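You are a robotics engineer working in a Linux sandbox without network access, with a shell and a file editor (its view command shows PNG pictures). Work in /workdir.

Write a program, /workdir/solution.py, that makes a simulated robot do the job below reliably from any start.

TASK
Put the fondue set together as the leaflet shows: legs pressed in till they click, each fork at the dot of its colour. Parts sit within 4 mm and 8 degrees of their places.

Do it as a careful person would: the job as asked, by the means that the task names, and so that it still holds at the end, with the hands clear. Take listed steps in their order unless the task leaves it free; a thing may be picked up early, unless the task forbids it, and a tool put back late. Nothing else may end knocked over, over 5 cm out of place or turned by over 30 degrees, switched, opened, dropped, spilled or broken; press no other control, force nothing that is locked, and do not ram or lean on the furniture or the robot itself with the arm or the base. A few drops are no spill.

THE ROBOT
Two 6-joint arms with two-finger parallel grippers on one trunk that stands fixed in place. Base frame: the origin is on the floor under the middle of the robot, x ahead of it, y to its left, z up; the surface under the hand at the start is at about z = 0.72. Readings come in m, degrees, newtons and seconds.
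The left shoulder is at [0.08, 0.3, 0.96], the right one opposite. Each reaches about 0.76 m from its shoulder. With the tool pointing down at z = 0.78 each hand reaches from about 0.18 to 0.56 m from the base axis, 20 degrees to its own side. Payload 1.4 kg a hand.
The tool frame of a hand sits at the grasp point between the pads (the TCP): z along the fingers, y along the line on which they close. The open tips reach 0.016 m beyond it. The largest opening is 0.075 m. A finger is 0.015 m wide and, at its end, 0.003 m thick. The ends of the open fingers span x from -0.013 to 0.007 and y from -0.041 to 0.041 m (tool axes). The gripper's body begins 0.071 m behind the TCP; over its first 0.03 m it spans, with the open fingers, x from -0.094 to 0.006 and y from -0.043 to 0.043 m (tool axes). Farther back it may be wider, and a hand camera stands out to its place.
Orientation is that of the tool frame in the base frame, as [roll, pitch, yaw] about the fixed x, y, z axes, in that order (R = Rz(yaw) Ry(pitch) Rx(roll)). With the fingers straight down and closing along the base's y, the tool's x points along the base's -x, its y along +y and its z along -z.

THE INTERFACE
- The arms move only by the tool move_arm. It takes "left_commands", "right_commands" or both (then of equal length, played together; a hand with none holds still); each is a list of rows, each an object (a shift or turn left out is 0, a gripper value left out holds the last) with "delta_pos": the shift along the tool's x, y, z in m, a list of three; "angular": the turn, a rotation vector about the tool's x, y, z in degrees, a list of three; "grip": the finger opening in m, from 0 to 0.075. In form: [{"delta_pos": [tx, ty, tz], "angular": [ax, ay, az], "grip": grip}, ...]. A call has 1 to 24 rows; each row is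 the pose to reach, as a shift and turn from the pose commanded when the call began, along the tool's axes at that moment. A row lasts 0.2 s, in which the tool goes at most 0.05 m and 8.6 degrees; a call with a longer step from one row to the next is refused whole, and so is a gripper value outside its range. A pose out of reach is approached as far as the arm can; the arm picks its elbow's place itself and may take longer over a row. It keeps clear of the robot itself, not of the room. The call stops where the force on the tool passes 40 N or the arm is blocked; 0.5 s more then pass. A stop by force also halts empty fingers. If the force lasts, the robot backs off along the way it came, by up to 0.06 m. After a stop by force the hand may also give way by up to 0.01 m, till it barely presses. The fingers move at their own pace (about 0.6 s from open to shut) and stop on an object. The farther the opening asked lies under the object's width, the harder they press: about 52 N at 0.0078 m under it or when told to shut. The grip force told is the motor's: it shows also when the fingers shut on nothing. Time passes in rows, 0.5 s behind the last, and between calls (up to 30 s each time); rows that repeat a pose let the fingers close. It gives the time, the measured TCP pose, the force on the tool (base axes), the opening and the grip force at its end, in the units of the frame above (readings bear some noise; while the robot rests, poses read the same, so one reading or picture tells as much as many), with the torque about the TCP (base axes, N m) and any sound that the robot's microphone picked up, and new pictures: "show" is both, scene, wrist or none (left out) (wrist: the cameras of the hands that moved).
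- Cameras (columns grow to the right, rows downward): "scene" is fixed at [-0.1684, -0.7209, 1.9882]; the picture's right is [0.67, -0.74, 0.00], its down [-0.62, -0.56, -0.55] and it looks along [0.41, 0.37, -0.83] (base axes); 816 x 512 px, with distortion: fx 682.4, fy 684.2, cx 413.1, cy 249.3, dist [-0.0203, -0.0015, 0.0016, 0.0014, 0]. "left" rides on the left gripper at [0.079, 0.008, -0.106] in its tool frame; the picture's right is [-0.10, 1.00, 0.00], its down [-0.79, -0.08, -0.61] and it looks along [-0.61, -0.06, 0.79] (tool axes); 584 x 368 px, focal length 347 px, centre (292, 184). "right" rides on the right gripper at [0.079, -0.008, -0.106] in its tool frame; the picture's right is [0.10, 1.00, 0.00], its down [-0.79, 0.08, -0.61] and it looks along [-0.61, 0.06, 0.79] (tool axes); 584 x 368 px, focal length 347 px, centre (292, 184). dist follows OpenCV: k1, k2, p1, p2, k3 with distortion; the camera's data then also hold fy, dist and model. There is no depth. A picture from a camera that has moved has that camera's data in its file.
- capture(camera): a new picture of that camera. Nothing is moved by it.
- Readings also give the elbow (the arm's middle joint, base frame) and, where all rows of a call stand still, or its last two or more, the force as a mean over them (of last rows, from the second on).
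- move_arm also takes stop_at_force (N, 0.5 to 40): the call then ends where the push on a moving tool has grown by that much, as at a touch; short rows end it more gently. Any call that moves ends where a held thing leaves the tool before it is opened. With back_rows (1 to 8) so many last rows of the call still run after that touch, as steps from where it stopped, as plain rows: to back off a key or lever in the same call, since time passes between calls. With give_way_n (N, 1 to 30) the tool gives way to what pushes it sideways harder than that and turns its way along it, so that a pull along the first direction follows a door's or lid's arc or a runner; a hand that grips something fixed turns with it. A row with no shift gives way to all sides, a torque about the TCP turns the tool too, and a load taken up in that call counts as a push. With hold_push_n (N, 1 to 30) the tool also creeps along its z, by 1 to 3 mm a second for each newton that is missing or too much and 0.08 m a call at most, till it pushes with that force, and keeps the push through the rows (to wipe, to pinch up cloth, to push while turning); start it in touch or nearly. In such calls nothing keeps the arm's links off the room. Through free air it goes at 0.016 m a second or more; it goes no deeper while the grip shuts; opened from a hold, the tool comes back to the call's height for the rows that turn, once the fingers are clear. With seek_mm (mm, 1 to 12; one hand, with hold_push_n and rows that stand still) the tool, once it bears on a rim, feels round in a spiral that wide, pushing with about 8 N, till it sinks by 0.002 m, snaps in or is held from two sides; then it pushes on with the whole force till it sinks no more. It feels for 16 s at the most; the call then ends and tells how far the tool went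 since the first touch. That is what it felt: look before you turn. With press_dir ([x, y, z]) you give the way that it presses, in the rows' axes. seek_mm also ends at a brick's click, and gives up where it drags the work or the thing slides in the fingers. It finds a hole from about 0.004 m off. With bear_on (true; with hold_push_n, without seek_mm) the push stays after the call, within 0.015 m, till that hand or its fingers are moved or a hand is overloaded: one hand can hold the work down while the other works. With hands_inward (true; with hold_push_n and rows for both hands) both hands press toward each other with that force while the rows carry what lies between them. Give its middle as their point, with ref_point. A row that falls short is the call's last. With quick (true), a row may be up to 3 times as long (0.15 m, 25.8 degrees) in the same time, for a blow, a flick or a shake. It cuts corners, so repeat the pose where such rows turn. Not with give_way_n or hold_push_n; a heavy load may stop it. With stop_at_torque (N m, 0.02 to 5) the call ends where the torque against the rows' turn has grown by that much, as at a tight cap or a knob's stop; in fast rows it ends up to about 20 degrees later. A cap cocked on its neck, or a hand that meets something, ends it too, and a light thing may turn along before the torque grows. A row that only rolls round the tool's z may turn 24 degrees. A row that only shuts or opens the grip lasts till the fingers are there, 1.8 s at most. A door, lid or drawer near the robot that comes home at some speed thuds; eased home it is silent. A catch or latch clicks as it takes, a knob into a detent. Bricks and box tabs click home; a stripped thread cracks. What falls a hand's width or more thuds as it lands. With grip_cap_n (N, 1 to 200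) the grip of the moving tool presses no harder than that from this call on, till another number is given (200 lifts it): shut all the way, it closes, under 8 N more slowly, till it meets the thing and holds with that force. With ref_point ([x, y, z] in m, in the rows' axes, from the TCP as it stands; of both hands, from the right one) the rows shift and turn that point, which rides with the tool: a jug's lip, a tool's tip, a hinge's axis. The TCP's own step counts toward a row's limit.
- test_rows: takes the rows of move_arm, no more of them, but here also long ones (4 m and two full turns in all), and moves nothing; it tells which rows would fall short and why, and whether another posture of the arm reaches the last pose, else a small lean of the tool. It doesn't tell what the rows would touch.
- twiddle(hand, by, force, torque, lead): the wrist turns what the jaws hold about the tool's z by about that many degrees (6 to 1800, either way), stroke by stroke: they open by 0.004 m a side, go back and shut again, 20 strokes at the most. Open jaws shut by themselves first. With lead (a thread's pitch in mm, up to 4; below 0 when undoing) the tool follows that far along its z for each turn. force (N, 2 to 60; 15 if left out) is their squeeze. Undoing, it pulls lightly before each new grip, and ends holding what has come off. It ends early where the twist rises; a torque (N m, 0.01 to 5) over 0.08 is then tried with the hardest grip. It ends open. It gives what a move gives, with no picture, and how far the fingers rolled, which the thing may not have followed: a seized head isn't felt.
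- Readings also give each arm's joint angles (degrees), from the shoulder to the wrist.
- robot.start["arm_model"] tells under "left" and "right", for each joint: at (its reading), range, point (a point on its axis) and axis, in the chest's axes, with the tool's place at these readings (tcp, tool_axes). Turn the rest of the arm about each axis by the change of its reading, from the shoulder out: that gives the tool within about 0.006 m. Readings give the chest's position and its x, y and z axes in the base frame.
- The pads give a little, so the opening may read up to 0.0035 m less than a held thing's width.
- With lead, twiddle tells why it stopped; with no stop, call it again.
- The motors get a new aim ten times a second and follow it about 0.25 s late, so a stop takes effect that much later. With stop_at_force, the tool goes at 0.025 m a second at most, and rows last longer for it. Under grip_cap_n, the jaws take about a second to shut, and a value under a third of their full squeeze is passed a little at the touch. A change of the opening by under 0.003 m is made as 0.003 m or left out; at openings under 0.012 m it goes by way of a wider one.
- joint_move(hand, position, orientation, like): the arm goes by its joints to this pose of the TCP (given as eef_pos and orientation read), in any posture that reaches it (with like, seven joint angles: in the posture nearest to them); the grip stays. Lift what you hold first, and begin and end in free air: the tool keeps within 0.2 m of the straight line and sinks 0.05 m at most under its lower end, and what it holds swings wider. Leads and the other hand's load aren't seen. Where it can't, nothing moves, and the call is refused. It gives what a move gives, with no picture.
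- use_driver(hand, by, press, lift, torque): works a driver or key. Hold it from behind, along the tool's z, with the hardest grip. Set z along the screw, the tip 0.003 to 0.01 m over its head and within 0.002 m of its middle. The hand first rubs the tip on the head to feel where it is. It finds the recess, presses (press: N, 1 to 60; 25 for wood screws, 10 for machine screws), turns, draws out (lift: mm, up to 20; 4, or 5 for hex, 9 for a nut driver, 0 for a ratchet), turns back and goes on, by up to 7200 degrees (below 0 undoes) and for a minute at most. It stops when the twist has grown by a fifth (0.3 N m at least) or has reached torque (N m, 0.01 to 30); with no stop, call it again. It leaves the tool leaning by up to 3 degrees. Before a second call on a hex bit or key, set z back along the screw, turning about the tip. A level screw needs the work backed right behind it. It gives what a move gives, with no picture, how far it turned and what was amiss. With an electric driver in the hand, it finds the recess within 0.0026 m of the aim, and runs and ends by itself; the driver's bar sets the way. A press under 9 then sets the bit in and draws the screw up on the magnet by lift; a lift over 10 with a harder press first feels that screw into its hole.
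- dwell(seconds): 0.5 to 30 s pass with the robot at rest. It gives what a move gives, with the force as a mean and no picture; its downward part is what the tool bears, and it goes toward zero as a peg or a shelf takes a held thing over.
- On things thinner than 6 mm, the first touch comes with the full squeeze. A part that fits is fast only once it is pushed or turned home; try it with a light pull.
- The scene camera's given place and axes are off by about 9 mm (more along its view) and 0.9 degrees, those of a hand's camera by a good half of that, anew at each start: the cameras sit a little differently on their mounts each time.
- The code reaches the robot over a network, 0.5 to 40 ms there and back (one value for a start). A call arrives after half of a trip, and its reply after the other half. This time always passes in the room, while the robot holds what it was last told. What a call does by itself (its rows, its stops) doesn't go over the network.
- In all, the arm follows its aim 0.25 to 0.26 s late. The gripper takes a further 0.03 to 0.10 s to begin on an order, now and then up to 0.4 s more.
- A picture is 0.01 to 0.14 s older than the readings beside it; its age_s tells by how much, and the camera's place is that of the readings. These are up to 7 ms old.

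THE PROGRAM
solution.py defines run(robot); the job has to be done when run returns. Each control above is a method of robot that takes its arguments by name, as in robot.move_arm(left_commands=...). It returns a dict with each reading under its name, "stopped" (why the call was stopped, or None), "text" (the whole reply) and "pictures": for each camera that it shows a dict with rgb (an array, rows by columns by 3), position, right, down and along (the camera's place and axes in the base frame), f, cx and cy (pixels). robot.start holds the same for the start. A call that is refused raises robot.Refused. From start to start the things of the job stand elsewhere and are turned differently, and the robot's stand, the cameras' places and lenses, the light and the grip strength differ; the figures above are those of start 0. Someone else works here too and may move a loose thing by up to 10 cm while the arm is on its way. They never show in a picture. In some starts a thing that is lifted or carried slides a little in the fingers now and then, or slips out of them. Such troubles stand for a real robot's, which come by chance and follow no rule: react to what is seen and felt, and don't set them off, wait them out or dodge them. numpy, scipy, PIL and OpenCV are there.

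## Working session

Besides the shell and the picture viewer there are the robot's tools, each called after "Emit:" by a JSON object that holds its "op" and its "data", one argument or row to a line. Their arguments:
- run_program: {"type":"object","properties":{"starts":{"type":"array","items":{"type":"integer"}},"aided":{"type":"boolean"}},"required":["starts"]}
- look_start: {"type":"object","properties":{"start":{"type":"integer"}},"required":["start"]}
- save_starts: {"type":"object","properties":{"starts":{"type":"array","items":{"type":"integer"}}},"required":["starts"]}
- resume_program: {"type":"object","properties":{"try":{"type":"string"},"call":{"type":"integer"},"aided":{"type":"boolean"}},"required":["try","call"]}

Start 0 reads:
t: 0.0
left_eef_pos: [0.3079, 0.3012, 1.0236]
left_orientation: [179.7, 0.1, 179.8]
left_force: [-0.5, -0.6, -0.7]
left_wrist_torque: [-0.02, -0.02, -0.01]
left_finger_gap: 0.0751
left_grip_force: 0.1
left_joint angles: [-0.1, 4.9, 0.0, 89.6, 85.5, 90.3, -0.3]
left_elbow: [0.1031, 0.3, 1.2229]
right_eef_pos: [0.2883, -0.2694, 1.0231]
right_orientation: [179.6, 0.1, -179.8]
right_force: [-0.1, 0.9, 0.3]
right_wrist_torque: [0.0, 0.0, -0.01]
right_finger_gap: 0.0751
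right_grip_force: 0.1
right_joint angles: [6.3, 1.0, 0.0, 93.7, 85.2, 89.6, 6.0]
right_elbow: [0.0839, -0.2969, 1.224]
chest position: [0.0, -0.0002, 0.96]
chest axes: [[1.0, -0.0004, 0.0], [0.0004, 1.0, 0.0], [0.0, 0.0, 1.0]]
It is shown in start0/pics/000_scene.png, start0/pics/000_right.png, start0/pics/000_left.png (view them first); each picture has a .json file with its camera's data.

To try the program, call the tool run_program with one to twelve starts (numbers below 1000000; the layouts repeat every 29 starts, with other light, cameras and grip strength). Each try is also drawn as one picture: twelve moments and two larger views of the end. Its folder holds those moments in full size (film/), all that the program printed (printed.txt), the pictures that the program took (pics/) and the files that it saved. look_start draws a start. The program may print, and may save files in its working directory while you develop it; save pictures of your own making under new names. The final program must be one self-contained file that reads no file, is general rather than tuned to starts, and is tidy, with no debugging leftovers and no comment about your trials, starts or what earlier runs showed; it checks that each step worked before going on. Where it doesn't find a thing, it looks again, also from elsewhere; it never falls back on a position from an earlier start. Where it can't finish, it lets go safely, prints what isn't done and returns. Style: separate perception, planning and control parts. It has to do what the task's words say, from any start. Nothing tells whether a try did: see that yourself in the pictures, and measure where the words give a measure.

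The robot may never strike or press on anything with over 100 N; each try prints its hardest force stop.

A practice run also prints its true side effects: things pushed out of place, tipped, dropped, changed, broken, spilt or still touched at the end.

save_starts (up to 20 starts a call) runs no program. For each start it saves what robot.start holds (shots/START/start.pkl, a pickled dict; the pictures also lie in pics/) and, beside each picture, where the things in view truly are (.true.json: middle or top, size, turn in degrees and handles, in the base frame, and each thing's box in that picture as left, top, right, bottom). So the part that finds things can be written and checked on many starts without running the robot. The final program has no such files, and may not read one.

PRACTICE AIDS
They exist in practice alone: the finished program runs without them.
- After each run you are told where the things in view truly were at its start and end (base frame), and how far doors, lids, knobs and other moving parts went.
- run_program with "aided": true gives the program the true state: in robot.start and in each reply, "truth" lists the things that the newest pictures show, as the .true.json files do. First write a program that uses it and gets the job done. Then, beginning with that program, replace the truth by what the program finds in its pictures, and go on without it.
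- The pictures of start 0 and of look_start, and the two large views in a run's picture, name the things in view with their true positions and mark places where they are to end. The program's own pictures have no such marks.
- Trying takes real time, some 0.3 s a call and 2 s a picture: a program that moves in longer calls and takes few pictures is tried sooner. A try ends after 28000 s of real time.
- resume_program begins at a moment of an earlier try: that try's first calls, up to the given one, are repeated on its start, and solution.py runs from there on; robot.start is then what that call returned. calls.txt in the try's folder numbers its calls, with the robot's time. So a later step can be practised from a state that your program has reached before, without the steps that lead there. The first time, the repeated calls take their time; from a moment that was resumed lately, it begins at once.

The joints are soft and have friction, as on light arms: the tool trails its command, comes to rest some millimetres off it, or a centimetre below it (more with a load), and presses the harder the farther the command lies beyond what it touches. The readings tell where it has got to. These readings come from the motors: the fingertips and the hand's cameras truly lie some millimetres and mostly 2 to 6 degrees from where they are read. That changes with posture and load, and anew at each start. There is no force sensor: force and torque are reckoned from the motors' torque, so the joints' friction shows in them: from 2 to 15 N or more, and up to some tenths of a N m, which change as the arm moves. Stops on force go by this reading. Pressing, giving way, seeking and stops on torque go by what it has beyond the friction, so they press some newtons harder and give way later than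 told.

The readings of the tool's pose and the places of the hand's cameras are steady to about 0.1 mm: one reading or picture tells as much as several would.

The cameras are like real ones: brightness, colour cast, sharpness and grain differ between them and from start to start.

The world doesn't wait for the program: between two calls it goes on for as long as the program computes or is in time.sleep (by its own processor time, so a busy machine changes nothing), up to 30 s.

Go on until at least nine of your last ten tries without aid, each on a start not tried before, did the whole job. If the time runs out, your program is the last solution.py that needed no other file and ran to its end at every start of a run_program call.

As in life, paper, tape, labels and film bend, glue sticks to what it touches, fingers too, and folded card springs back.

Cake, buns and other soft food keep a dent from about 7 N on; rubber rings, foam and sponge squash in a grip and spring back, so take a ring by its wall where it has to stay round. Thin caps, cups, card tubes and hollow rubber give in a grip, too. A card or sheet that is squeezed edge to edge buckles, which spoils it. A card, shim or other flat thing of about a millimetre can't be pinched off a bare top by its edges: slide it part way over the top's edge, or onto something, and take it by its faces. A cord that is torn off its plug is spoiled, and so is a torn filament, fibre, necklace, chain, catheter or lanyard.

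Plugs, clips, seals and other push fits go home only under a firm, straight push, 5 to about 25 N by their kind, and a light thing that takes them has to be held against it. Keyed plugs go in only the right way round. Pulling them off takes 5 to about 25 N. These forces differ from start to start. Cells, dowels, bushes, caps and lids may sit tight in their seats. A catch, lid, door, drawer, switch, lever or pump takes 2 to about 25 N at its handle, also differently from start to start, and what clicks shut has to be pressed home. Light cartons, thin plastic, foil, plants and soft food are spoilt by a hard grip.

```bash
cd /workdir; ls -laR . | head -50; cat start0/pics/*.json; nproc; python3 -V; pip list 2>/dev/null
```

```text
.:
total 16
drwxr-xr-x  4 agent agent 4096 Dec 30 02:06 .
drwxr-xr-x 22 root  root  4096 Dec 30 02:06 ..
drwxr-xr-x  2 agent agent 4096 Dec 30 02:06 pics
drwxr-xr-x  3 agent agent 4096 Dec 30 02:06 start0

./pics:
total 8
drwxr-xr-x 2 agent agent 4096 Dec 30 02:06 .
drwxr-xr-x 4 agent agent 4096 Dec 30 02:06 ..

./start0:
total 12
drwxr-xr-x 3 agent agent 4096 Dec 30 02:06 .
drwxr-xr-x 4 agent agent 4096 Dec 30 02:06 ..
drwxr-xr-x 2 agent agent 4096 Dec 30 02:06 pics

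./start0/pics:
total 1276
drwxr-xr-x 2 agent agent   4096 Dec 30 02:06 .
drwxr-xr-x 3 agent agent   4096 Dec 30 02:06 ..
-rw-r--r-- 1 agent agent    199 Jan  1  1970 000_left.json
-rw-r--r-- 1 agent agent 279983 Jan  1  1970 000_left.png
-rw-r--r-- 1 agent agent    198 Jan  1  1970 000_right.json
-rw-r--r-- 1 agent agent 303620 Jan  1  1970 000_right.png
-rw-r--r-- 1 agent agent    275 Jan  1  1970 000_scene.json
-rw-r--r-- 1 agent agent 694445 Jan  1  1970 000_scene.png
{"position": [0.2283, 0.3093, 1.1293], "right": [0.1016, 0.9948, 0.0054], "down": [0.7853, -0.0835, 0.6134], "along": [0.6107, -0.0582, -0.7898], "f": 347.0, "cx": 292.0, "cy": 184.0, "age_s": 0.107}{"position": [0.2093, -0.2779, 1.1293], "right": [-0.1007, 0.9949, 0.0062], "down": [0.7853, 0.0756, 0.6144], "along": [0.6108, 0.0668, -0.789], "f": 347.0, "cx": 292.0, "cy": 184.0, "age_s": 0.094}{"position": [-0.1684, -0.7209, 1.9882], "right": [0.669, -0.7433, 0.0], "down": [-0.62, -0.5579, -0.5517], "along": [0.4101, 0.369, -0.8341], "f": 682.4, "cx": 413.1, "cy": 249.3, "fy": 684.2, "dist": [-0.0203, -0.0015, 0.0016, 0.0014, 0], "model": "radial", "age_s": 0.116}2
Python 3.13.15
```

View /workdir/start0/pics/000_scene.png

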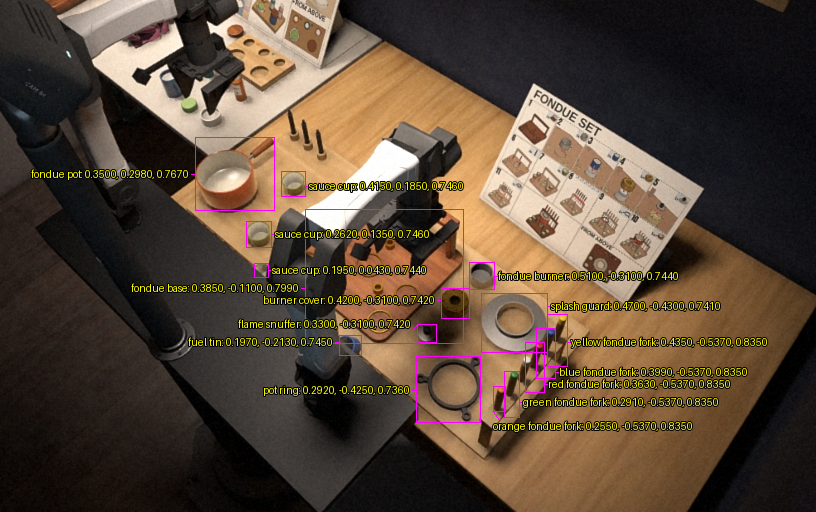

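View /workdir/start0/pics/000_right.png

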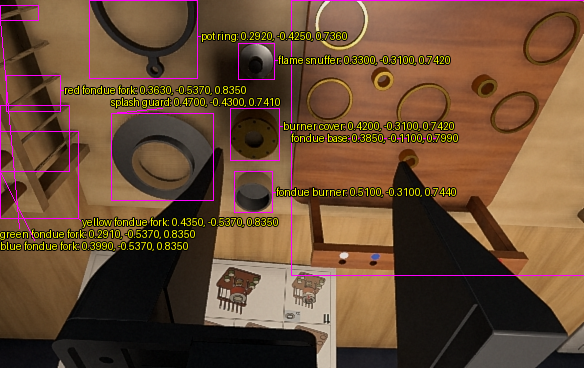

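View /workdir/start0/pics/000_left.png

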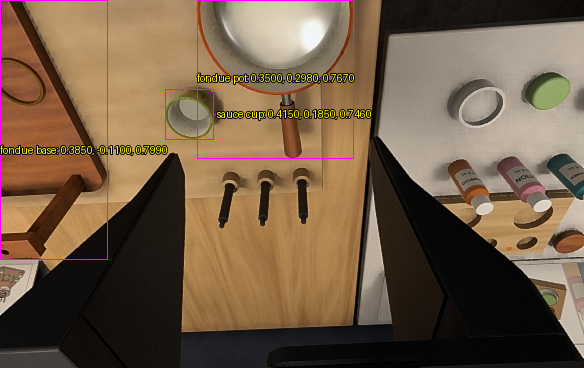

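Emit:
{"op": "save_starts", "data": {
  "starts": [0,1,2,3,4,5,6,7,8,9,10,11,12,13,14,15,16,17,18,19]
}}

```text
shots/0: start.pkl, pics/000_scene.true.json, pics/000_right.true.json, pics/000_left.true.json
shots/1: start.pkl, pics/000_scene.true.json, pics/000_right.true.json, pics/000_left.true.json
shots/2: start.pkl, pics/000_scene.true.json, pics/000_right.true.json, pics/000_left.true.json
shots/3: start.pkl, pics/000_scene.true.json, pics/000_right.true.json, pics/000_left.true.json
shots/4: start.pkl, pics/000_scene.true.json, pics/000_right.true.json, pics/000_left.true.json
shots/5: start.pkl, pics/000_scene.true.json, pics/000_right.true.json, pics/000_left.true.json
shots/6: start.pkl, pics/000_scene.true.json, pics/000_right.true.json, pics/000_left.true.json
shots/7: start.pkl, pics/000_scene.true.json, pics/000_right.true.json, pics/000_left.true.json
shots/8: start.pkl, pics/000_scene.true.json, pics/000_right.true.json, pics/000_left.true.json
shots/9: start.pkl, pics/000_scene.true.json, pics/000_right.true.json, pics/000_left.true.json
shots/10: start.pkl, pics/000_scene.true.json, pics/000_right.true.json, pics/000_left.true.json
shots/11: start.pkl, pics/000_scene.true.json, pics/000_right.true.json, pics/000_left.true.json
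shots/12: start.pkl, pics/000_scene.true.json, pics/000_right.true.json, pics/000_left.true.json
shots/13: start.pkl, pics/000_scene.true.json, pics/000_right.true.json, pics/000_left.true.json
shots/14: start.pkl, pics/000_scene.true.json, pics/000_right.true.json, pics/000_left.true.json
shots/15: start.pkl, pics/000_scene.true.json, pics/000_right.true.json, pics/000_left.true.json
shots/16: start.pkl, pics/000_scene.true.json, pics/000_right.true.json, pics/000_left.true.json
shots/17: start.pkl, pics/000_scene.true.json, pics/000_right.true.json, pics/000_left.true.json
shots/18: start.pkl, pics/000_scene.true.json, pics/000_right.true.json, pics/000_left.true.json
shots/19: start.pkl, pics/000_scene.true.json, pics/000_right.true.json, pics/000_left.true.json
```

Emit:
{"op": "save_starts", "data": {
  "starts": [20,21,22,23,24,25,26,27,28,29,30,31,32,33,34,35,36,37,38,39]
}}

```text
shots/20: start.pkl, pics/000_scene.true.json, pics/000_right.true.json, pics/000_left.true.json
shots/21: start.pkl, pics/000_scene.true.json, pics/000_right.true.json, pics/000_left.true.json
shots/22: start.pkl, pics/000_scene.true.json, pics/000_right.true.json, pics/000_left.true.json
shots/23: start.pkl, pics/000_scene.true.json, pics/000_right.true.json, pics/000_left.true.json
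shots/24: start.pkl, pics/000_scene.true.json, pics/000_right.true.json, pics/000_left.true.json
shots/25: start.pkl, pics/000_scene.true.json, pics/000_right.true.json, pics/000_left.true.json
shots/26: start.pkl, pics/000_scene.true.json, pics/000_right.true.json, pics/000_left.true.json
shots/27: start.pkl, pics/000_scene.true.json, pics/000_right.true.json, pics/000_left.true.json
shots/28: start.pkl, pics/000_scene.true.json, pics/000_right.true.json, pics/000_left.true.json
shots/29: start.pkl, pics/000_scene.true.json, pics/000_right.true.json, pics/000_left.true.json
shots/30: start.pkl, pics/000_scene.true.json, pics/000_right.true.json, pics/000_left.true.json
shots/31: start.pkl, pics/000_scene.true.json, pics/000_right.true.json, pics/000_left.true.json
shots/32: start.pkl, pics/000_scene.true.json, pics/000_right.true.json, pics/000_left.true.json
shots/33: start.pkl, pics/000_scene.true.json, pics/000_right.true.json, pics/000_left.true.json
shots/34: start.pkl, pics/000_scene.true.json, pics/000_right.true.json, pics/000_left.true.json
shots/35: start.pkl, pics/000_scene.true.json, pics/000_right.true.json, pics/000_left.true.json
shots/36: start.pkl, pics/000_scene.true.json, pics/000_right.true.json, pics/000_left.true.json
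shots/37: start.pkl, pics/000_scene.true.json, pics/000_right.true.json, pics/000_left.true.json
shots/38: start.pkl, pics/000_scene.true.json, pics/000_right.true.json, pics/000_left.true.json
shots/39: start.pkl, pics/000_scene.true.json, pics/000_right.true.json, pics/000_left.true.json
```

```bash
cd /workdir; cat shots/0/pics/000_scene.true.json; echo; python3 -c "
import pickle
s=pickle.load(open('shots/0/start.pkl','rb'))
for k,v in s.items():
    if k=='pictures':
        for c,p in v.items(): print(c,{a:(b.shape if hasattr(b,'shape') else b) for a,b in p.items()})
    else: print(k,repr(v))
"
```

```text
{"time_s": 0.0, "things": [{"name": "fondue base", "centre": [0.385, -0.11, 0.799], "size": [0.296, 0.286, 0.14], "yaw": -90.0, "tilt": 0, "foot_top_z": [0.729, 0.869], "box": [305, 209, 463, 343]}, {"name": "fondue burner", "centre": [0.51, -0.31, 0.744], "size": [0.052, 0.052, 0.03], "yaw": -90.0, "tilt": 0, "foot_top_z": [0.729, 0.759], "box": [469, 262, 494, 289]}, {"name": "fuel tin", "centre": [0.197, -0.213, 0.745], "size": [0.043, 0.043, 0.036], "yaw": -84.0, "tilt": 26, "foot_top_z": [0.718, 0.772], "box": [339, 335, 361, 355]}, {"name": "burner cover", "centre": [0.42, -0.31, 0.742], "size": [0.06, 0.06, 0.027], "yaw": -90.0, "tilt": 0, "foot_top_z": [0.729, 0.756], "box": [441, 288, 469, 318]}, {"name": "flame snuffer", "centre": [0.33, -0.31, 0.742], "size": [0.04, 0.04, 0.027], "yaw": -90.0, "tilt": 0, "foot_top_z": [0.729, 0.756], "box": [417, 324, 436, 342]}, {"name": "pot ring", "centre": [0.292, -0.425, 0.736], "size": [0.135, 0.129, 0.014], "yaw": -90.0, "tilt": 0, "foot_top_z": [0.729, 0.743], "box": [416, 356, 480, 422]}, {"name": "fondue pot", "centre": [0.35, 0.298, 0.767], "size": [0.132, 0.216, 0.076], "yaw": 92.0, "tilt": 0, "foot_top_z":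 [0.729, 0.805], "box": [195, 137, 274, 210]}, {"name": "splash guard", "centre": [0.47, -0.43, 0.741], "size": [0.136, 0.136, 0.025], "yaw": -90.0, "tilt": 0, "foot_top_z": [0.729, 0.754], "box": [481, 293, 547, 352]}, {"name": "sauce cup", "centre": [0.262, 0.135, 0.746], "size": [0.054, 0.051, 0.035], "yaw": 100.0, "tilt": 0, "foot_top_z": [0.729, 0.763], "box": [246, 221, 271, 247]}, {"name": "sauce cup", "centre": [0.195, 0.043, 0.744], "size": [0.054, 0.051, 0.035], "yaw": 1.0, "tilt": 21, "foot_top_z": [0.718, 0.77], "box": [254, 263, 268, 277]}, {"name": "sauce cup", "centre": [0.415, 0.185, 0.746], "size": [0.054, 0.051, 0.035], "yaw": -96.0, "tilt": 0, "foot_top_z": [0.729, 0.763], "box": [281, 171, 305, 196]}, {"name": "red fondue fork", "centre": [0.363, -0.537, 0.835], "size": [0.014, 0.014, 0.199], "yaw": -90.0, "tilt": 0, "foot_top_z": [0.736, 0.935], "box": [525, 342, 544, 392]}, {"name": "orange fondue fork", "centre": [0.255, -0.537, 0.835], "size": [0.014, 0.014, 0.199], "yaw": -90.0, "tilt": 0, "foot_top_z": [0.736, 0.935], "box": [493, 386, 505, 411]}, {"name": "yellow fondue fork", "centre": [0.435, -0.537, 0.835], "size": [0.014, 0.014, 0.199], "yaw": -90.0, "tilt": 0, "foot_top_z": [0.736, 0.935], "box": [547, 314, 567, 366]}, {"name": "green fondue fork", "centre": [0.291, -0.537, 0.835], "size": [0.014, 0.014, 0.199], "yaw": -90.0, "tilt": 0, "foot_top_z": [0.736, 0.935], "box": [504, 371, 519, 417]}, {"name": "blue fondue fork", "centre": [0.399, -0.537, 0.835], "size": [0.014, 0.014, 0.199], "yaw": -90.0, "tilt": 0, "foot_top_z": [0.736, 0.935], "box": [536, 328, 555, 378]}]}
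stopped None
text 't: 0.0\nleft_eef_pos: [0.3079, 0.3012, 1.0236]\nleft_orientation: [179.7, 0.1, 179.8]\nleft_force: [-0.5, -0.6, -0.7]\nleft_wrist_torque: [-0.02, -0.02, -0.01]\nleft_finger_gap: 0.0751\nleft_grip_force: 0.1\nleft_joint angles: [-0.1, 4.9, 0.0, 89.6, 85.5, 90.3, -0.3]\nleft_elbow: [0.1031, 0.3, 1.2229]\nright_eef_pos: [0.2883, -0.2694, 1.0231]\nright_orientation: [179.6, 0.1, -179.8]\nright_force: [-0.1, 0.9, 0.3]\nright_wrist_torque: [0.0, 0.0, -0.01]\nright_finger_gap: 0.0751\nright_grip_force: 0.1\nright_joint angles: [6.3, 1.0, 0.0, 93.7, 85.2, 89.6, 6.0]\nright_elbow: [0.0839, -0.2969, 1.224]\nchest position: [0.0, -0.0002, 0.96]\nchest axes: [[1.0, -0.0004, 0.0], [0.0004, 1.0, 0.0], [0.0, 0.0, 1.0]]'
t 0.0
left_eef_pos [0.3079, 0.3012, 1.0236]
left_orientation [179.7, 0.1, 179.8]
left_force [-0.5, -0.6, -0.7]
left_wrist_torque [-0.02, -0.02, -0.01]
left_finger_gap 0.0751
left_grip_force 0.1
left_joint angles [-0.1, 4.9, 0.0, 89.6, 85.5, 90.3, -0.3]
left_elbow [0.1031, 0.3, 1.2229]
right_eef_pos [0.2883, -0.2694, 1.0231]
right_orientation [179.6, 0.1, -179.8]
right_force [-0.1, 0.9, 0.3]
right_wrist_torque [0.0, 0.0, -0.01]
right_finger_gap 0.0751
right_grip_force 0.1
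right_joint angles [6.3, 1.0, 0.0, 93.7, 85.2, 89.6, 6.0]
right_elbow [0.0839, -0.2969, 1.224]
chest position [0.0, -0.0002, 0.96]
chest axes [[1.0, -0.0004, 0.0], [0.0004, 1.0, 0.0], [0.0, 0.0, 1.0]]
scene {'position': (3,), 'right': (3,), 'down': (3,), 'along': (3,), 'f': 682.4, 'cx': 413.1, 'cy': 249.3, 'fy': 684.2, 'dist': (5,), 'model': 'radial', 'age_s': 0.116, 'rgb': (512, 816, 3)}
right {'position': (3,), 'right': (3,), 'down': (3,), 'along': (3,), 'f': 347.0, 'cx': 292.0, 'cy': 184.0, 'age_s': 0.094, 'rgb': (368, 584, 3)}
left {'position': (3,), 'right': (3,), 'down': (3,), 'along': (3,), 'f': 347.0, 'cx': 292.0, 'cy': 184.0, 'age_s': 0.107, 'rgb': (368, 584, 3)}
arm_model {'left': {'at': [-0.07, 4.9, 0.0, 89.55, 85.48, 90.26, -0.27], 'range': [[-148.0, 173.0], [-88.0, 118.0], [0.0, 0.0], [2.0, 175.0], [-88.0, 88.0], [2.0, 178.0], [-118.0, 118.0]], 'point': [[0.06, 0.3, -0.0409], [0.08, 0.3, 0.0], [0.08, 0.3, 0.0], [0.1026, 0.3, 0.263], [0.3515, 0.3003, 0.3038], [0.3911, 0.3004, 0.2299], [0.3516, 0.3005, 0.1945]], 'axis': [[0.0, 0.0, -1.0], [-0.0012, 1.0, 0.0], [0.0, 0.0, 0.0], [-0.0012, 1.0, 0.0], [-0.0012, 1.0, 0.0], [1.0, 0.0012, 0.0011], [-0.0011, -0.0046, 1.0]], 'slides': [False, False, False, False, False, False, False], 'tcp': [0.3078, 0.3013, 0.0635], 'tool_axes': [[-1.0, 0.0036, -0.0011], [0.0036, 1.0, 0.0046], [0.0011, 0.0046, -1.0]]}, 'right': {'at': [6.25, 1.01, 0.0, 93.72, 85.17, 89.65, 6.02], 'range': [[-148.0, 173.0], [-88.0, 118.0], [0.0, 0.0], [2.0, 175.0], [-88.0, 88.0], [2.0, 178.0], [-118.0, 118.0]], 'point': [[0.06, -0.3, -0.0409], [0.0799, -0.2978, 0.0], [0.0799, -0.2978, 0.0], [0.0845, -0.2973, 0.264], [0.3321, -0.2702, 0.3035], [0.3715, -0.2659, 0.2296], [0.3323, -0.2699, 0.1942]], 'axis': [[0.0, 0.0, 1.0], [-0.1089, 0.9941, 0.0], [0.0, 0.0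, 0.0], [-0.1089, 0.9941, 0.0], [-0.1089, 0.9941, 0.0], [-0.9941, -0.1089, -0.0018], [0.0011, 0.0063, -1.0]], 'slides': [False, False, False, False, False, False, False], 'tcp': [0.2884, -0.2693, 0.0632], 'tool_axes': [[-1.0, -0.004, -0.0011], [-0.004, 1.0, 0.0063], [0.0011, 0.0063, -1.0]]}}
```

View /workdir/shots/0/pics/000_scene.png

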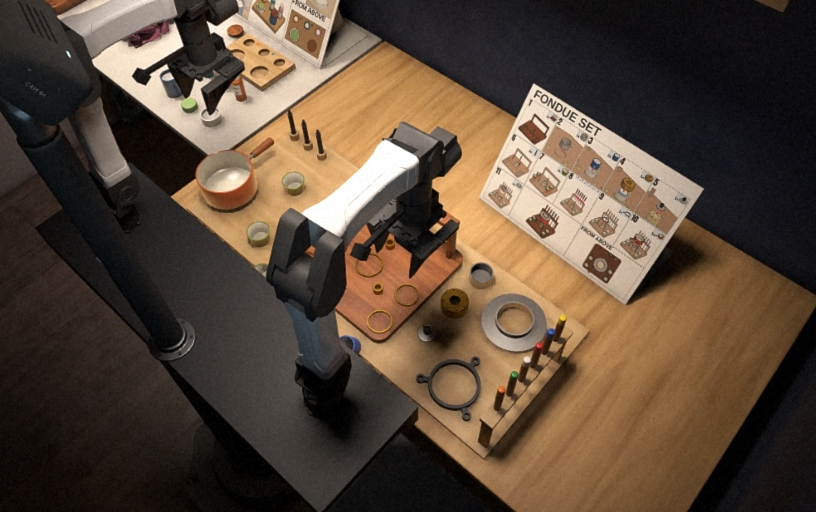

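```bash
cd /workdir; mkdir -p v; cat > mont.py <<'E'
import cv2,numpy as np,sys
def mont(ims,cols,out,scale=1,labels=None):
    ims=[cv2.imread(i) if isinstance(i,str) else i for i in ims]
    ims=[cv2.resize(i,None,fx=scale,fy=scale,interpolation=cv2.INTER_AREA if scale<1 else cv2.INTER_CUBIC) for i in ims]
    h=max(i.shape[0] for i in ims);w=max(i.shape[1] for i in ims)
    rows=-(-len(ims)//cols)
    M=np.zeros((rows*h,cols*w,3),np.uint8)
    for k,i in enumerate(ims):
        if i.ndim==2: i=cv2.cvtColor(i,cv2.COLOR_GRAY2BGR)
        i=i.copy()
        if labels: cv2.putText(i,str(labels[k]),(4,16),cv2.FONT_HERSHEY_SIMPLEX,.5,(0,255,255),1,cv2.LINE_AA)
        M[k//cols*h:k//cols*h+i.shape[0],k%cols*w:k%cols*w+i.shape[1]]=i
    cv2.imwrite(out,M)
E
python3 -c "
from mont import *
mont([f'shots/{i}/pics/000_scene.png' for i in range(1,7)],2,'v/a.png',1,list(range(1,7)))
"
python3 - <<'E'
import json,glob
for s in range(30):
    T={}
    for c in ['scene','left','right']:
        for t in json.load(open(f'/workdir/shots/{s}/pics/000_{c}.true.json'))['things']:
            T[(t['name'],tuple(t['centre']))]=t
    print(s,'; '.join(f"{n.replace('fondue ','')} {c[0]:.3f},{c[1]:.3f}"+(f" t{t['tilt']}" if t['tilt'] else '')+(f" y{t['yaw']:.0f}" if n in('fondue base','fondue pot','pot ring') else '') for (n,c),t in sorted(T.items()) if 'fork' not in n or 'red' in n))
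E
```

```text
0 burner cover 0.420,-0.310; flame snuffer 0.330,-0.310; base 0.385,-0.110 y-90; burner 0.510,-0.310; pot 0.350,0.298 y92; fuel tin 0.197,-0.213 t26; pot ring 0.292,-0.425 y-90; red fork 0.363,-0.537; sauce cup 0.195,0.043 t21; sauce cup 0.262,0.135; sauce cup 0.415,0.185; splash guard 0.470,-0.430
1 burner cover 0.590,-0.393 t10; flame snuffer 0.371,-0.639; base 0.385,-0.160 y-90; burner 0.592,-0.231 t10; pot 0.372,0.233 y67; fuel tin 0.187,-0.345 t15; pot ring 0.292,-0.475 y-90; red fork 0.363,-0.587; sauce cup 0.234,0.063; sauce cup 0.358,0.085; sauce cup 0.701,0.131; sauce cup 0.709,0.285; splash guard 0.470,-0.480
2 burner cover 0.467,-0.306; flame snuffer 0.361,-0.297; base 0.430,-0.106 y-89; burner 0.625,-0.116 t14; pot 0.340,0.299 y144; fuel tin 0.276,-0.304; pot ring 0.341,-0.422 y-89; red fork 0.412,-0.534; sauce cup 0.308,0.090; sauce cup 0.409,0.097; sauce cup 0.658,0.084; sauce cup 0.697,0.272; splash guard 0.518,-0.426
3 flame snuffer 0.243,-0.205 t33; base 0.435,-0.110 y-90; burner 0.627,-0.200 t15; pot 0.449,0.346 y-179; fuel tin 0.448,-0.316; pot ring 0.295,-0.430 y-86; red fork 0.413,-0.537; sauce cup 0.246,0.128 t23; sauce cup 0.391,0.115; sauce cup 0.467,0.130; sauce cup 0.686,0.150; splash guard 0.520,-0.430
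4 burner cover 0.557,-0.334; flame snuffer 0.373,-0.308; base 0.426,-0.108 y-89; burner 0.465,-0.416; pot 0.423,0.298 y114; fuel tin 0.311,-0.308; pot ring 0.337,-0.424 y-89; red fork 0.409,-0.535; sauce cup 0.274,0.140; sauce cup 0.363,0.113; sauce cup 0.562,0.111; sauce cup 0.707,-0.078; splash guard 0.584,-0.462
5 burner cover 0.470,-0.310; flame snuffer 0.242,-0.283 t8; base 0.435,-0.110 y-90; burner 0.635,-0.302 t12; pot 0.380,0.354 y155; fuel tin 0.309,-0.314; pot ring 0.342,-0.425 y-90; red fork 0.413,-0.537; sauce cup 0.308,0.099; sauce cup 0.383,0.182; sauce cup 0.536,0.101; sauce cup 0.628,0.036 t18; splash guard 0.520,-0.430
6 burner cover 0.422,-0.235; flame snuffer 0.283,-0.225; base 0.385,-0.035 y-89; burner 0.583,-0.161 t13; pot 0.322,0.329 y91; fuel tin 0.191,-0.243 t17; pot ring 0.296,-0.352 y-89; red fork 0.368,-0.463; sauce cup 0.338,0.189; sauce cup 0.417,0.211; sauce cup 0.667,-0.034; splash guard 0.474,-0.354
7 burner cover 0.420,-0.310; flame snuffer 0.360,-0.586; base 0.385,-0.110 y-90; burner 0.665,-0.098; pot 0.247,0.293 y176; fuel tin 0.250,-0.310; pot ring 0.292,-0.425 y-90; red fork 0.363,-0.537; sauce cup 0.304,0.105; sauce cup 0.631,-0.012; sauce cup 0.714,0.241; splash guard 0.470,-0.430
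8 burner cover 0.457,-0.315; flame snuffer 0.367,-0.314; base 0.424,-0.115 y-91; burner 0.617,-0.160 t14; pot 0.370,0.251 y89; fuel tin 0.287,-0.314; pot ring 0.328,-0.429 y-91; red fork 0.397,-0.542; sauce cup 0.276,0.102; sauce cup 0.364,0.136; sauce cup 0.700,0.122; sauce cup 0.737,0.268; splash guard 0.505,-0.436
9 burner cover 0.422,-0.320; flame snuffer 0.312,-0.323; base 0.387,-0.120 y-90; burner 0.512,-0.320; pot 0.303,0.289 y-132; fuel tin 0.209,-0.199; pot ring 0.294,-0.435 y-90; red fork 0.364,-0.547; sauce cup 0.239,0.101; sauce cup 0.333,0.068; sauce cup 0.578,0.119 t21; sauce cup 0.627,-0.056; splash guard 0.471,-0.440
10 burner cover 0.470,-0.310; flame snuffer 0.307,-0.319; base 0.435,-0.110 y-90; burner 0.646,-0.036; pot 0.313,0.286 y173; fuel tin 0.237,-0.268 t16; pot ring 0.342,-0.425 y-90; red fork 0.413,-0.537; sauce cup 0.305,0.115; sauce cup 0.430,0.094; sauce cup 0.461,0.302; sauce cup 0.606,0.081; splash guard 0.520,-0.430
11 burner cover 0.420,-0.360; flame snuffer 0.330,-0.360; base 0.385,-0.160 y-90; burner 0.589,-0.271 t11; pot 0.372,0.261 y-100; fuel tin 0.187,-0.222 t15; pot ring 0.293,-0.475 y-90; red fork 0.363,-0.587; sauce cup 0.230,0.041; sauce cup 0.352,0.101; sauce cup 0.435,0.084; sauce cup 0.701,0.141; splash guard 0.535,-0.427
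12 burner cover 0.411,-0.307; flame snuffer 0.192,-0.225 t8; base 0.385,-0.110 y-90; burner 0.671,-0.088; pot 0.327,0.255 y90; fuel tin 0.250,-0.310; pot ring 0.293,-0.425 y-90; red fork 0.363,-0.537; sauce cup 0.197,0.141 t25; sauce cup 0.339,0.095; sauce cup 0.503,0.143; sauce cup 0.722,0.088; splash guard 0.470,-0.430
13 burner cover 0.420,-0.260; flame snuffer 0.330,-0.260; base 0.385,-0.060 y-90; burner 0.576,-0.203 t16; pot 0.339,0.354 y137; fuel tin 0.206,-0.217; pot ring 0.283,-0.387 y85; red fork 0.363,-0.487; sauce cup 0.298,0.153; sauce cup 0.588,0.287 t13; sauce cup 0.631,-0.037; splash guard 0.470,-0.380
14 burner cover 0.470,-0.310; flame snuffer 0.263,-0.300; base 0.435,-0.110 y-90; burner 0.685,-0.073; pot 0.377,0.255 y90; fuel tin 0.246,-0.158 t25; pot ring 0.342,-0.425 y-90; red fork 0.413,-0.537; sauce cup 0.305,0.115; sauce cup 0.391,0.115; sauce cup 0.651,0.159; sauce cup 0.705,0.316; splash guard 0.520,-0.430
15 burner cover 0.575,-0.140 t14; base 0.385,-0.060 y-90; burner 0.547,-0.252; pot 0.352,0.358 y-73; fuel tin 0.361,-0.262; pot ring 0.292,-0.375 y-90; red fork 0.363,-0.487; sauce cup 0.228,0.133; sauce cup 0.385,0.183; sauce cup 0.676,0.236; sauce cup 0.707,0.065; splash guard 0.519,-0.373
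16 burner cover 0.470,-0.360; flame snuffer 0.324,-0.367; base 0.435,-0.160 y-90; burner 0.560,-0.360; pot 0.433,0.309 t8 y-68; fuel tin 0.262,-0.363; pot ring 0.342,-0.475 y-90; red fork 0.413,-0.587; sauce cup 0.274,0.090; sauce cup 0.421,0.045; sauce cup 0.634,-0.221 t14; sauce cup 0.753,0.174; splash guard 0.520,-0.480
17 burner cover 0.470,-0.310; flame snuffer 0.380,-0.310; base 0.435,-0.110 y-90; burner 0.608,-0.306; pot 0.403,0.296 y127; fuel tin 0.300,-0.310; pot ring 0.342,-0.425 y-90; red fork 0.413,-0.537; sauce cup 0.272,0.091; sauce cup 0.365,0.105; sauce cup 0.492,0.129; sauce cup 0.667,-0.051; splash guard 0.520,-0.430
18 burner cover 0.462,-0.324; flame snuffer 0.324,-0.327; base 0.431,-0.123 y-91; burner 0.552,-0.326; pot 0.352,0.287 y111; fuel tin 0.238,-0.327 t26; pot ring 0.332,-0.436 y-91; red fork 0.400,-0.549; sauce cup 0.282,0.100; sauce cup 0.394,0.080; sauce cup 0.690,0.044; sauce cup 0.711,-0.057; splash guard 0.509,-0.445
19 burner cover 0.509,-0.300; flame snuffer 0.419,-0.300; base 0.475,-0.100 y-90; burner 0.714,-0.087; pot 0.419,0.265 y90; fuel tin 0.436,-0.587; pot ring 0.344,-0.414 y174; red fork 0.451,-0.527; sauce cup 0.315,0.102; sauce cup 0.469,0.099; sauce cup 0.561,0.100; sauce cup 0.677,0.068 t14; splash guard 0.558,-0.421
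20 burner cover 0.470,-0.310; flame snuffer 0.380,-0.310; base 0.435,-0.110 y-90; burner 0.640,-0.299 t11; pot 0.337,0.308 y119; fuel tin 0.245,-0.185 t22; pot ring 0.319,-0.437 y90; red fork 0.413,-0.537; sauce cup 0.259,0.090; sauce cup 0.445,0.151; sauce cup 0.528,0.313; sauce cup 0.712,0.161; splash guard 0.520,-0.430
21 burner cover 0.466,-0.292; flame snuffer 0.238,-0.163 t32; base 0.430,-0.092 y-90; burner 0.588,-0.299; pot 0.395,0.293 y80; fuel tin 0.296,-0.293; pot ring 0.339,-0.407 y-90; red fork 0.411,-0.519; sauce cup 0.276,0.122; sauce cup 0.422,0.126; sauce cup 0.664,-0.064; sauce cup 0.731,0.209; splash guard 0.545,-0.427
22 burner cover 0.417,-0.269; flame snuffer 0.305,-0.258; base 0.378,-0.070 y-89; burner 0.507,-0.267; pot 0.260,0.321 y-178; fuel tin 0.247,-0.273; pot ring 0.292,-0.387 y-89; red fork 0.365,-0.497; sauce cup 0.334,0.164; sauce cup 0.385,0.245; sauce cup 0.574,-0.048 t16; sauce cup 0.663,0.068; splash guard 0.543,-0.394
23 burner cover 0.520,-0.310; flame snuffer 0.430,-0.310; base 0.449,-0.095 y-174; burner 0.681,-0.256 t13; pot 0.497,0.322 y176; fuel tin 0.350,-0.310; pot ring 0.392,-0.425 y-90; red fork 0.463,-0.537; sauce cup 0.339,0.265; sauce cup 0.495,0.124; sauce cup 0.636,0.139; sauce cup 0.779,0.167; splash guard 0.570,-0.430
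24 burner cover 0.520,-0.260; flame snuffer 0.430,-0.260; base 0.485,-0.060 y-90; burner 0.688,-0.282 t11; pot 0.388,0.307 y101; fuel tin 0.293,-0.200 t20; pot ring 0.392,-0.375 y-90; red fork 0.463,-0.487; sauce cup 0.318,0.140; sauce cup 0.401,0.155; sauce cup 0.654,0.135; sauce cup 0.738,0.013; splash guard 0.570,-0.380
25 burner cover 0.470,-0.310; flame snuffer 0.380,-0.310; base 0.435,-0.110 y-90; burner 0.694,-0.040; pot 0.409,0.303 y117; fuel tin 0.298,-0.317; pot ring 0.342,-0.425 y-90; red fork 0.413,-0.537; sauce cup 0.265,0.133; sauce cup 0.363,0.127; sauce cup 0.477,0.115; sauce cup 0.717,0.266; splash guard 0.520,-0.430
26 burner cover 0.469,-0.308; flame snuffer 0.379,-0.308; base 0.434,-0.108 y-90; burner 0.652,-0.081; pot 0.397,0.299 y-175; fuel tin 0.244,-0.107 t22; pot ring 0.353,-0.421 y92; red fork 0.412,-0.535; sauce cup 0.304,0.117; sauce cup 0.410,0.127; sauce cup 0.622,0.115 t24; sauce cup 0.693,0.206; splash guard 0.519,-0.428
27 burner cover 0.420,-0.260; flame snuffer 0.192,-0.372 t8; base 0.385,-0.060 y-90; burner 0.551,-0.318; pot 0.292,0.343 y-55; fuel tin 0.266,-0.267; pot ring 0.292,-0.375 y-90; red fork 0.363,-0.487; sauce cup 0.235,0.151; sauce cup 0.332,0.158; sauce cup 0.602,0.008; sauce cup 0.748,0.132; splash guard 0.544,-0.441
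28 burner cover 0.520,-0.260; flame snuffer 0.393,-0.262; base 0.485,-0.060 y-90; burner 0.682,-0.214 t13; pot 0.346,0.329 y0; fuel tin 0.318,-0.255; pot ring 0.360,-0.399 y179; red fork 0.463,-0.487; sauce cup 0.480,0.167; sauce cup 0.500,0.291; sauce cup 0.660,0.212; sauce cup 0.679,-0.087 t18; splash guard 0.570,-0.380
29 burner cover 0.420,-0.310; flame snuffer 0.330,-0.310; base 0.385,-0.110 y-90; burner 0.510,-0.310; pot 0.350,0.298 y92; pot ring 0.293,-0.425 y-90; red fork 0.363,-0.537; sauce cup 0.195,0.043 t21; sauce cup 0.262,0.135; sauce cup 0.415,0.185; splash guard 0.470,-0.430
```

View /workdir/v/a.png

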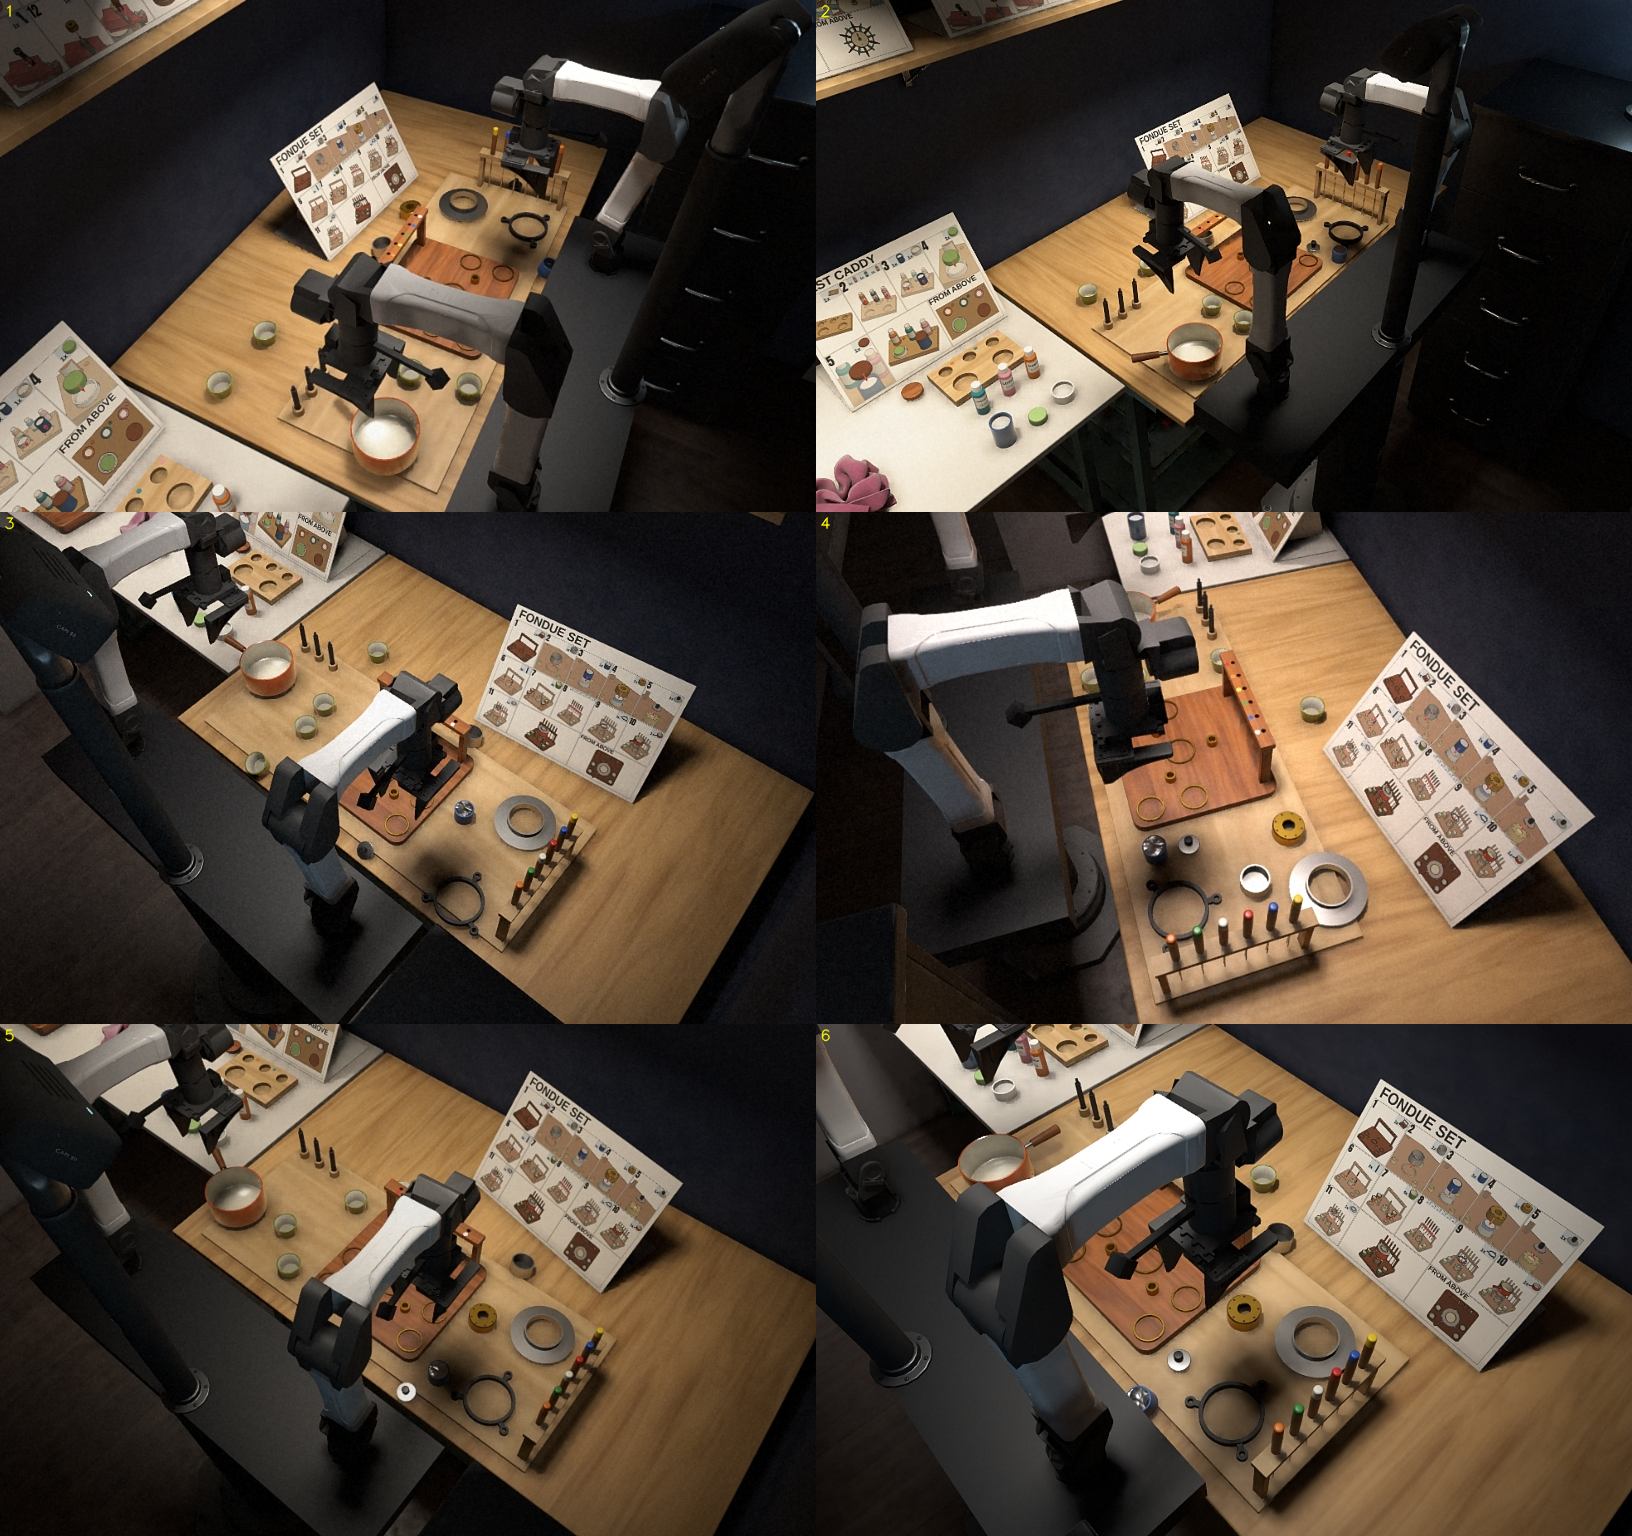

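```bash
cd /workdir; cat > solution.py <<'E'
import numpy as np, os, pickle, json
from scipy.spatial.transform import Rotation as Rot
def rpy(R): return Rot.from_matrix(R).as_euler('xyz',degrees=True).tolist()
def run(robot):
    print(os.getcwd(), os.listdir('.'), os.path.exists('/workdir/mont.py'))
    print([a for a in dir(robot) if not a.startswith('_')])
    print(robot.start.keys())
    print(json.dumps(robot.start.get('truth'))[:6000])
    R0=Rot.from_euler('xyz',[180,0,180],degrees=True).as_matrix()
    for p,tilt,az in [([0.58,-0.3,0.97],35,0),([0.66,-0.22,0.95],40,0),([0.66,-0.38,0.95],40,0),([0.62,-0.22,0.87],40,0),([0.62,-0.38,0.9],40,0)]:
        R=Rot.from_euler('z',az,degrees=True).as_matrix()@Rot.from_euler('y',-tilt,degrees=True).as_matrix()@R0
        try:
            r=robot.joint_move(hand='right',position=p,orientation=rpy(R))
            print(r['text'])
            r=robot.capture(camera='right')
            print(r.keys(), r['text'])
        except robot.Refused as e: print('refused',e)
    r=robot.capture(camera='scene')
    print(json.dumps(r.get('truth'))[:9000])
E
```

```text
(no output)
```

Emit:
{"op": "run_program", "data": {
  "starts": [19],
  "aided": true
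}}

```text
start 19: the program ran to its end; ended at 5 s after 11 calls; force stops 0; side effects: none; picture: runs/003_start19/film.png
truly, at the start (base frame, m): fondue base middle [0.475, -0.1, 0.799], turned -90.0 degrees; fondue burner middle [0.714, -0.087, 0.735], turned 90.0 degrees; fuel tin middle [0.436, -0.587, 0.738], turned 25.0 degrees; burner cover middle [0.509, -0.3, 0.742], turned -90.0 degrees; flame snuffer middle [0.419, -0.3, 0.742], turned -90.0 degrees; pot ring middle [0.344, -0.414, 0.736], turned 174.0 degrees; fondue pot middle [0.419, 0.265, 0.767], turned 90.0 degrees; splash guard middle [0.558, -0.421, 0.741], turned -90.0 degrees; sauce cup middle [0.315, 0.102, 0.746], turned -69.0 degrees; sauce cup middle [0.469, 0.099, 0.746], turned 92.0 degrees; sauce cup middle [0.561, 0.1, 0.746], turned 41.0 degrees; sauce cup middle [0.677, 0.068, 0.742], turned 161.0 degrees; red fondue fork middle [0.451, -0.527, 0.835], turned -90.0 degrees; orange fondue fork middle [0.343, -0.527, 0.835], turned -90.0 degrees; yellow fondue fork middle [0.523, -0.527, 0.835], turned -90.0 degrees; green fondue fork middle [0.379, -0.527, 0.835], turned -90.0 degrees
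truly, at the end (base frame, m): fondue base middle [0.475, -0.1, 0.799], turned -90.0 degrees; fondue burner middle [0.714, -0.087, 0.735], turned 90.0 degrees; fuel tin middle [0.436, -0.587, 0.738], turned 25.0 degrees; burner cover middle [0.509, -0.3, 0.742], turned -90.0 degrees; flame snuffer middle [0.419, -0.3, 0.742], turned -90.0 degrees; pot ring middle [0.344, -0.414, 0.736], turned 174.0 degrees; fondue pot middle [0.419, 0.265, 0.767], turned 90.0 degrees; splash guard middle [0.558, -0.421, 0.741], turned -90.0 degrees; sauce cup middle [0.315, 0.102, 0.746], turned -69.0 degrees; sauce cup middle [0.469, 0.099, 0.746], turned 92.0 degrees; sauce cup middle [0.561, 0.1, 0.746], turned 41.0 degrees; sauce cup middle [0.677, 0.068, 0.742], turned 161.0 degrees; red fondue fork middle [0.451, -0.527, 0.835], turned -90.0 degrees; orange fondue fork middle [0.343, -0.527, 0.835], turned -90.0 degrees; yellow fondue fork middle [0.523, -0.527, 0.835], turned -90.0 degrees; green fondue fork middle [0.379, -0.527, 0.835], turned -90.0 degrees
3322, 1.155]
chest position: [0.0002, 0.0001, 0.96]
chest axes: [[1.0, -0.0001, 0.0], [0.0001, 1.0, 0.0], [0.0, 0.0, 1.0]]
dict_keys(['stopped', 'text', 'taken', 'truth', 'pictures']) taken
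[{"name": "fondue base", "centre": [0.475, -0.1, 0.799], "size": [0.296, 0.286, 0.14], "yaw": -90.0, "tilt": 0, "foot_top_z": [0.729, 0.869]}, {"name": "fondue burner", "centre": [0.714, -0.087, 0.735], "size": [0.052, 0.052, 0.03], "yaw": 90.0, "tilt": 0, "foot_top_z": [0.72, 0.75]}, {"name": "fuel tin", "centre": [0.436, -0.587, 0.738], "size": [0.043, 0.043, 0.036], "yaw": 25.0, "tilt": 0, "foot_top_z": [0.72, 0.756]}, {"name": "burner cover", "centre": [0.509, -0.3, 0.742], "size": [0.06, 0.06, 0.027], "yaw": -90.0, "tilt": 0, "foot_top_z": [0.729, 0.756]}, {"name": "flame snuffer", "centre": [0.419, -0.3, 0.742], "size": [0.04, 0.04, 0.027], "yaw": -90.0, "tilt": 0, "foot_top_z": [0.729, 0.756]}, {"name": "pot ring", "centre": [0.344, -0.414, 0.736], "size": [0.135, 0.129, 0.014], "yaw": 174.0, "tilt": 0, "foot_top_z": [0.729, 0.743]}, {"name": "fondue pot", "centre": [0.419, 0.265, 0.767], "size": [0.132, 0.216, 0.076], "yaw": 90.0, "tilt": 0, "foot_top_z": [0.729, 0.805]}, {"name": "splash guard", "centre": [0.558, -0.421, 0.741], "size": [0.136, 0.136, 0.025], "yaw": -90.0, "tilt": 0, "foot_top_z": [0.729, 0.754]}, {"name": "sauce cup", "centre": [0.315, 0.102, 0.746], "size": [0.054, 0.051, 0.035], "yaw": -69.0, "tilt": 0, "foot_top_z": [0.729, 0.764]}, {"name": "sauce cup", "centre": [0.469, 0.099, 0.746], "size": [0.054, 0.051, 0.035], "yaw": 92.0, "tilt": 0, "foot_top_z": [0.729, 0.763]}, {"name": "sauce cup", "centre": [0.561, 0.1, 0.746], "size": [0.054, 0.051, 0.035], "yaw": 41.0, "tilt": 0, "foot_top_z": [0.729, 0.763]}, {"name": "sauce cup", "centre": [0.677, 0.068, 0.742], "size": [0.054, 0.051, 0.035], "yaw": 161.0, "tilt": 14, "foot_top_z": [0.717, 0.766]}, {"name": "red fondue fork", "centre": [0.451, -0.527, 0.835], "size": [0.014, 0.014, 0.199], "yaw":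 -90.0, "tilt": 0, "foot_top_z": [0.736, 0.935]}, {"name": "orange fondue fork", "centre": [0.343, -0.527, 0.835], "size": [0.014, 0.014, 0.199], "yaw": -90.0, "tilt": 0, "foot_top_z": [0.736, 0.935]}, {"name": "yellow fondue fork", "centre": [0.523, -0.527, 0.835], "size": [0.014, 0.014, 0.199], "yaw": -90.0, "tilt": 0, "foot_top_z": [0.736, 0.935]}, {"name": "green fondue fork", "centre": [0.379, -0.527, 0.835], "size": [0.014, 0.014, 0.199], "yaw": -90.0, "tilt": 0, "foot_top_z": [0.736, 0.935]}]
```

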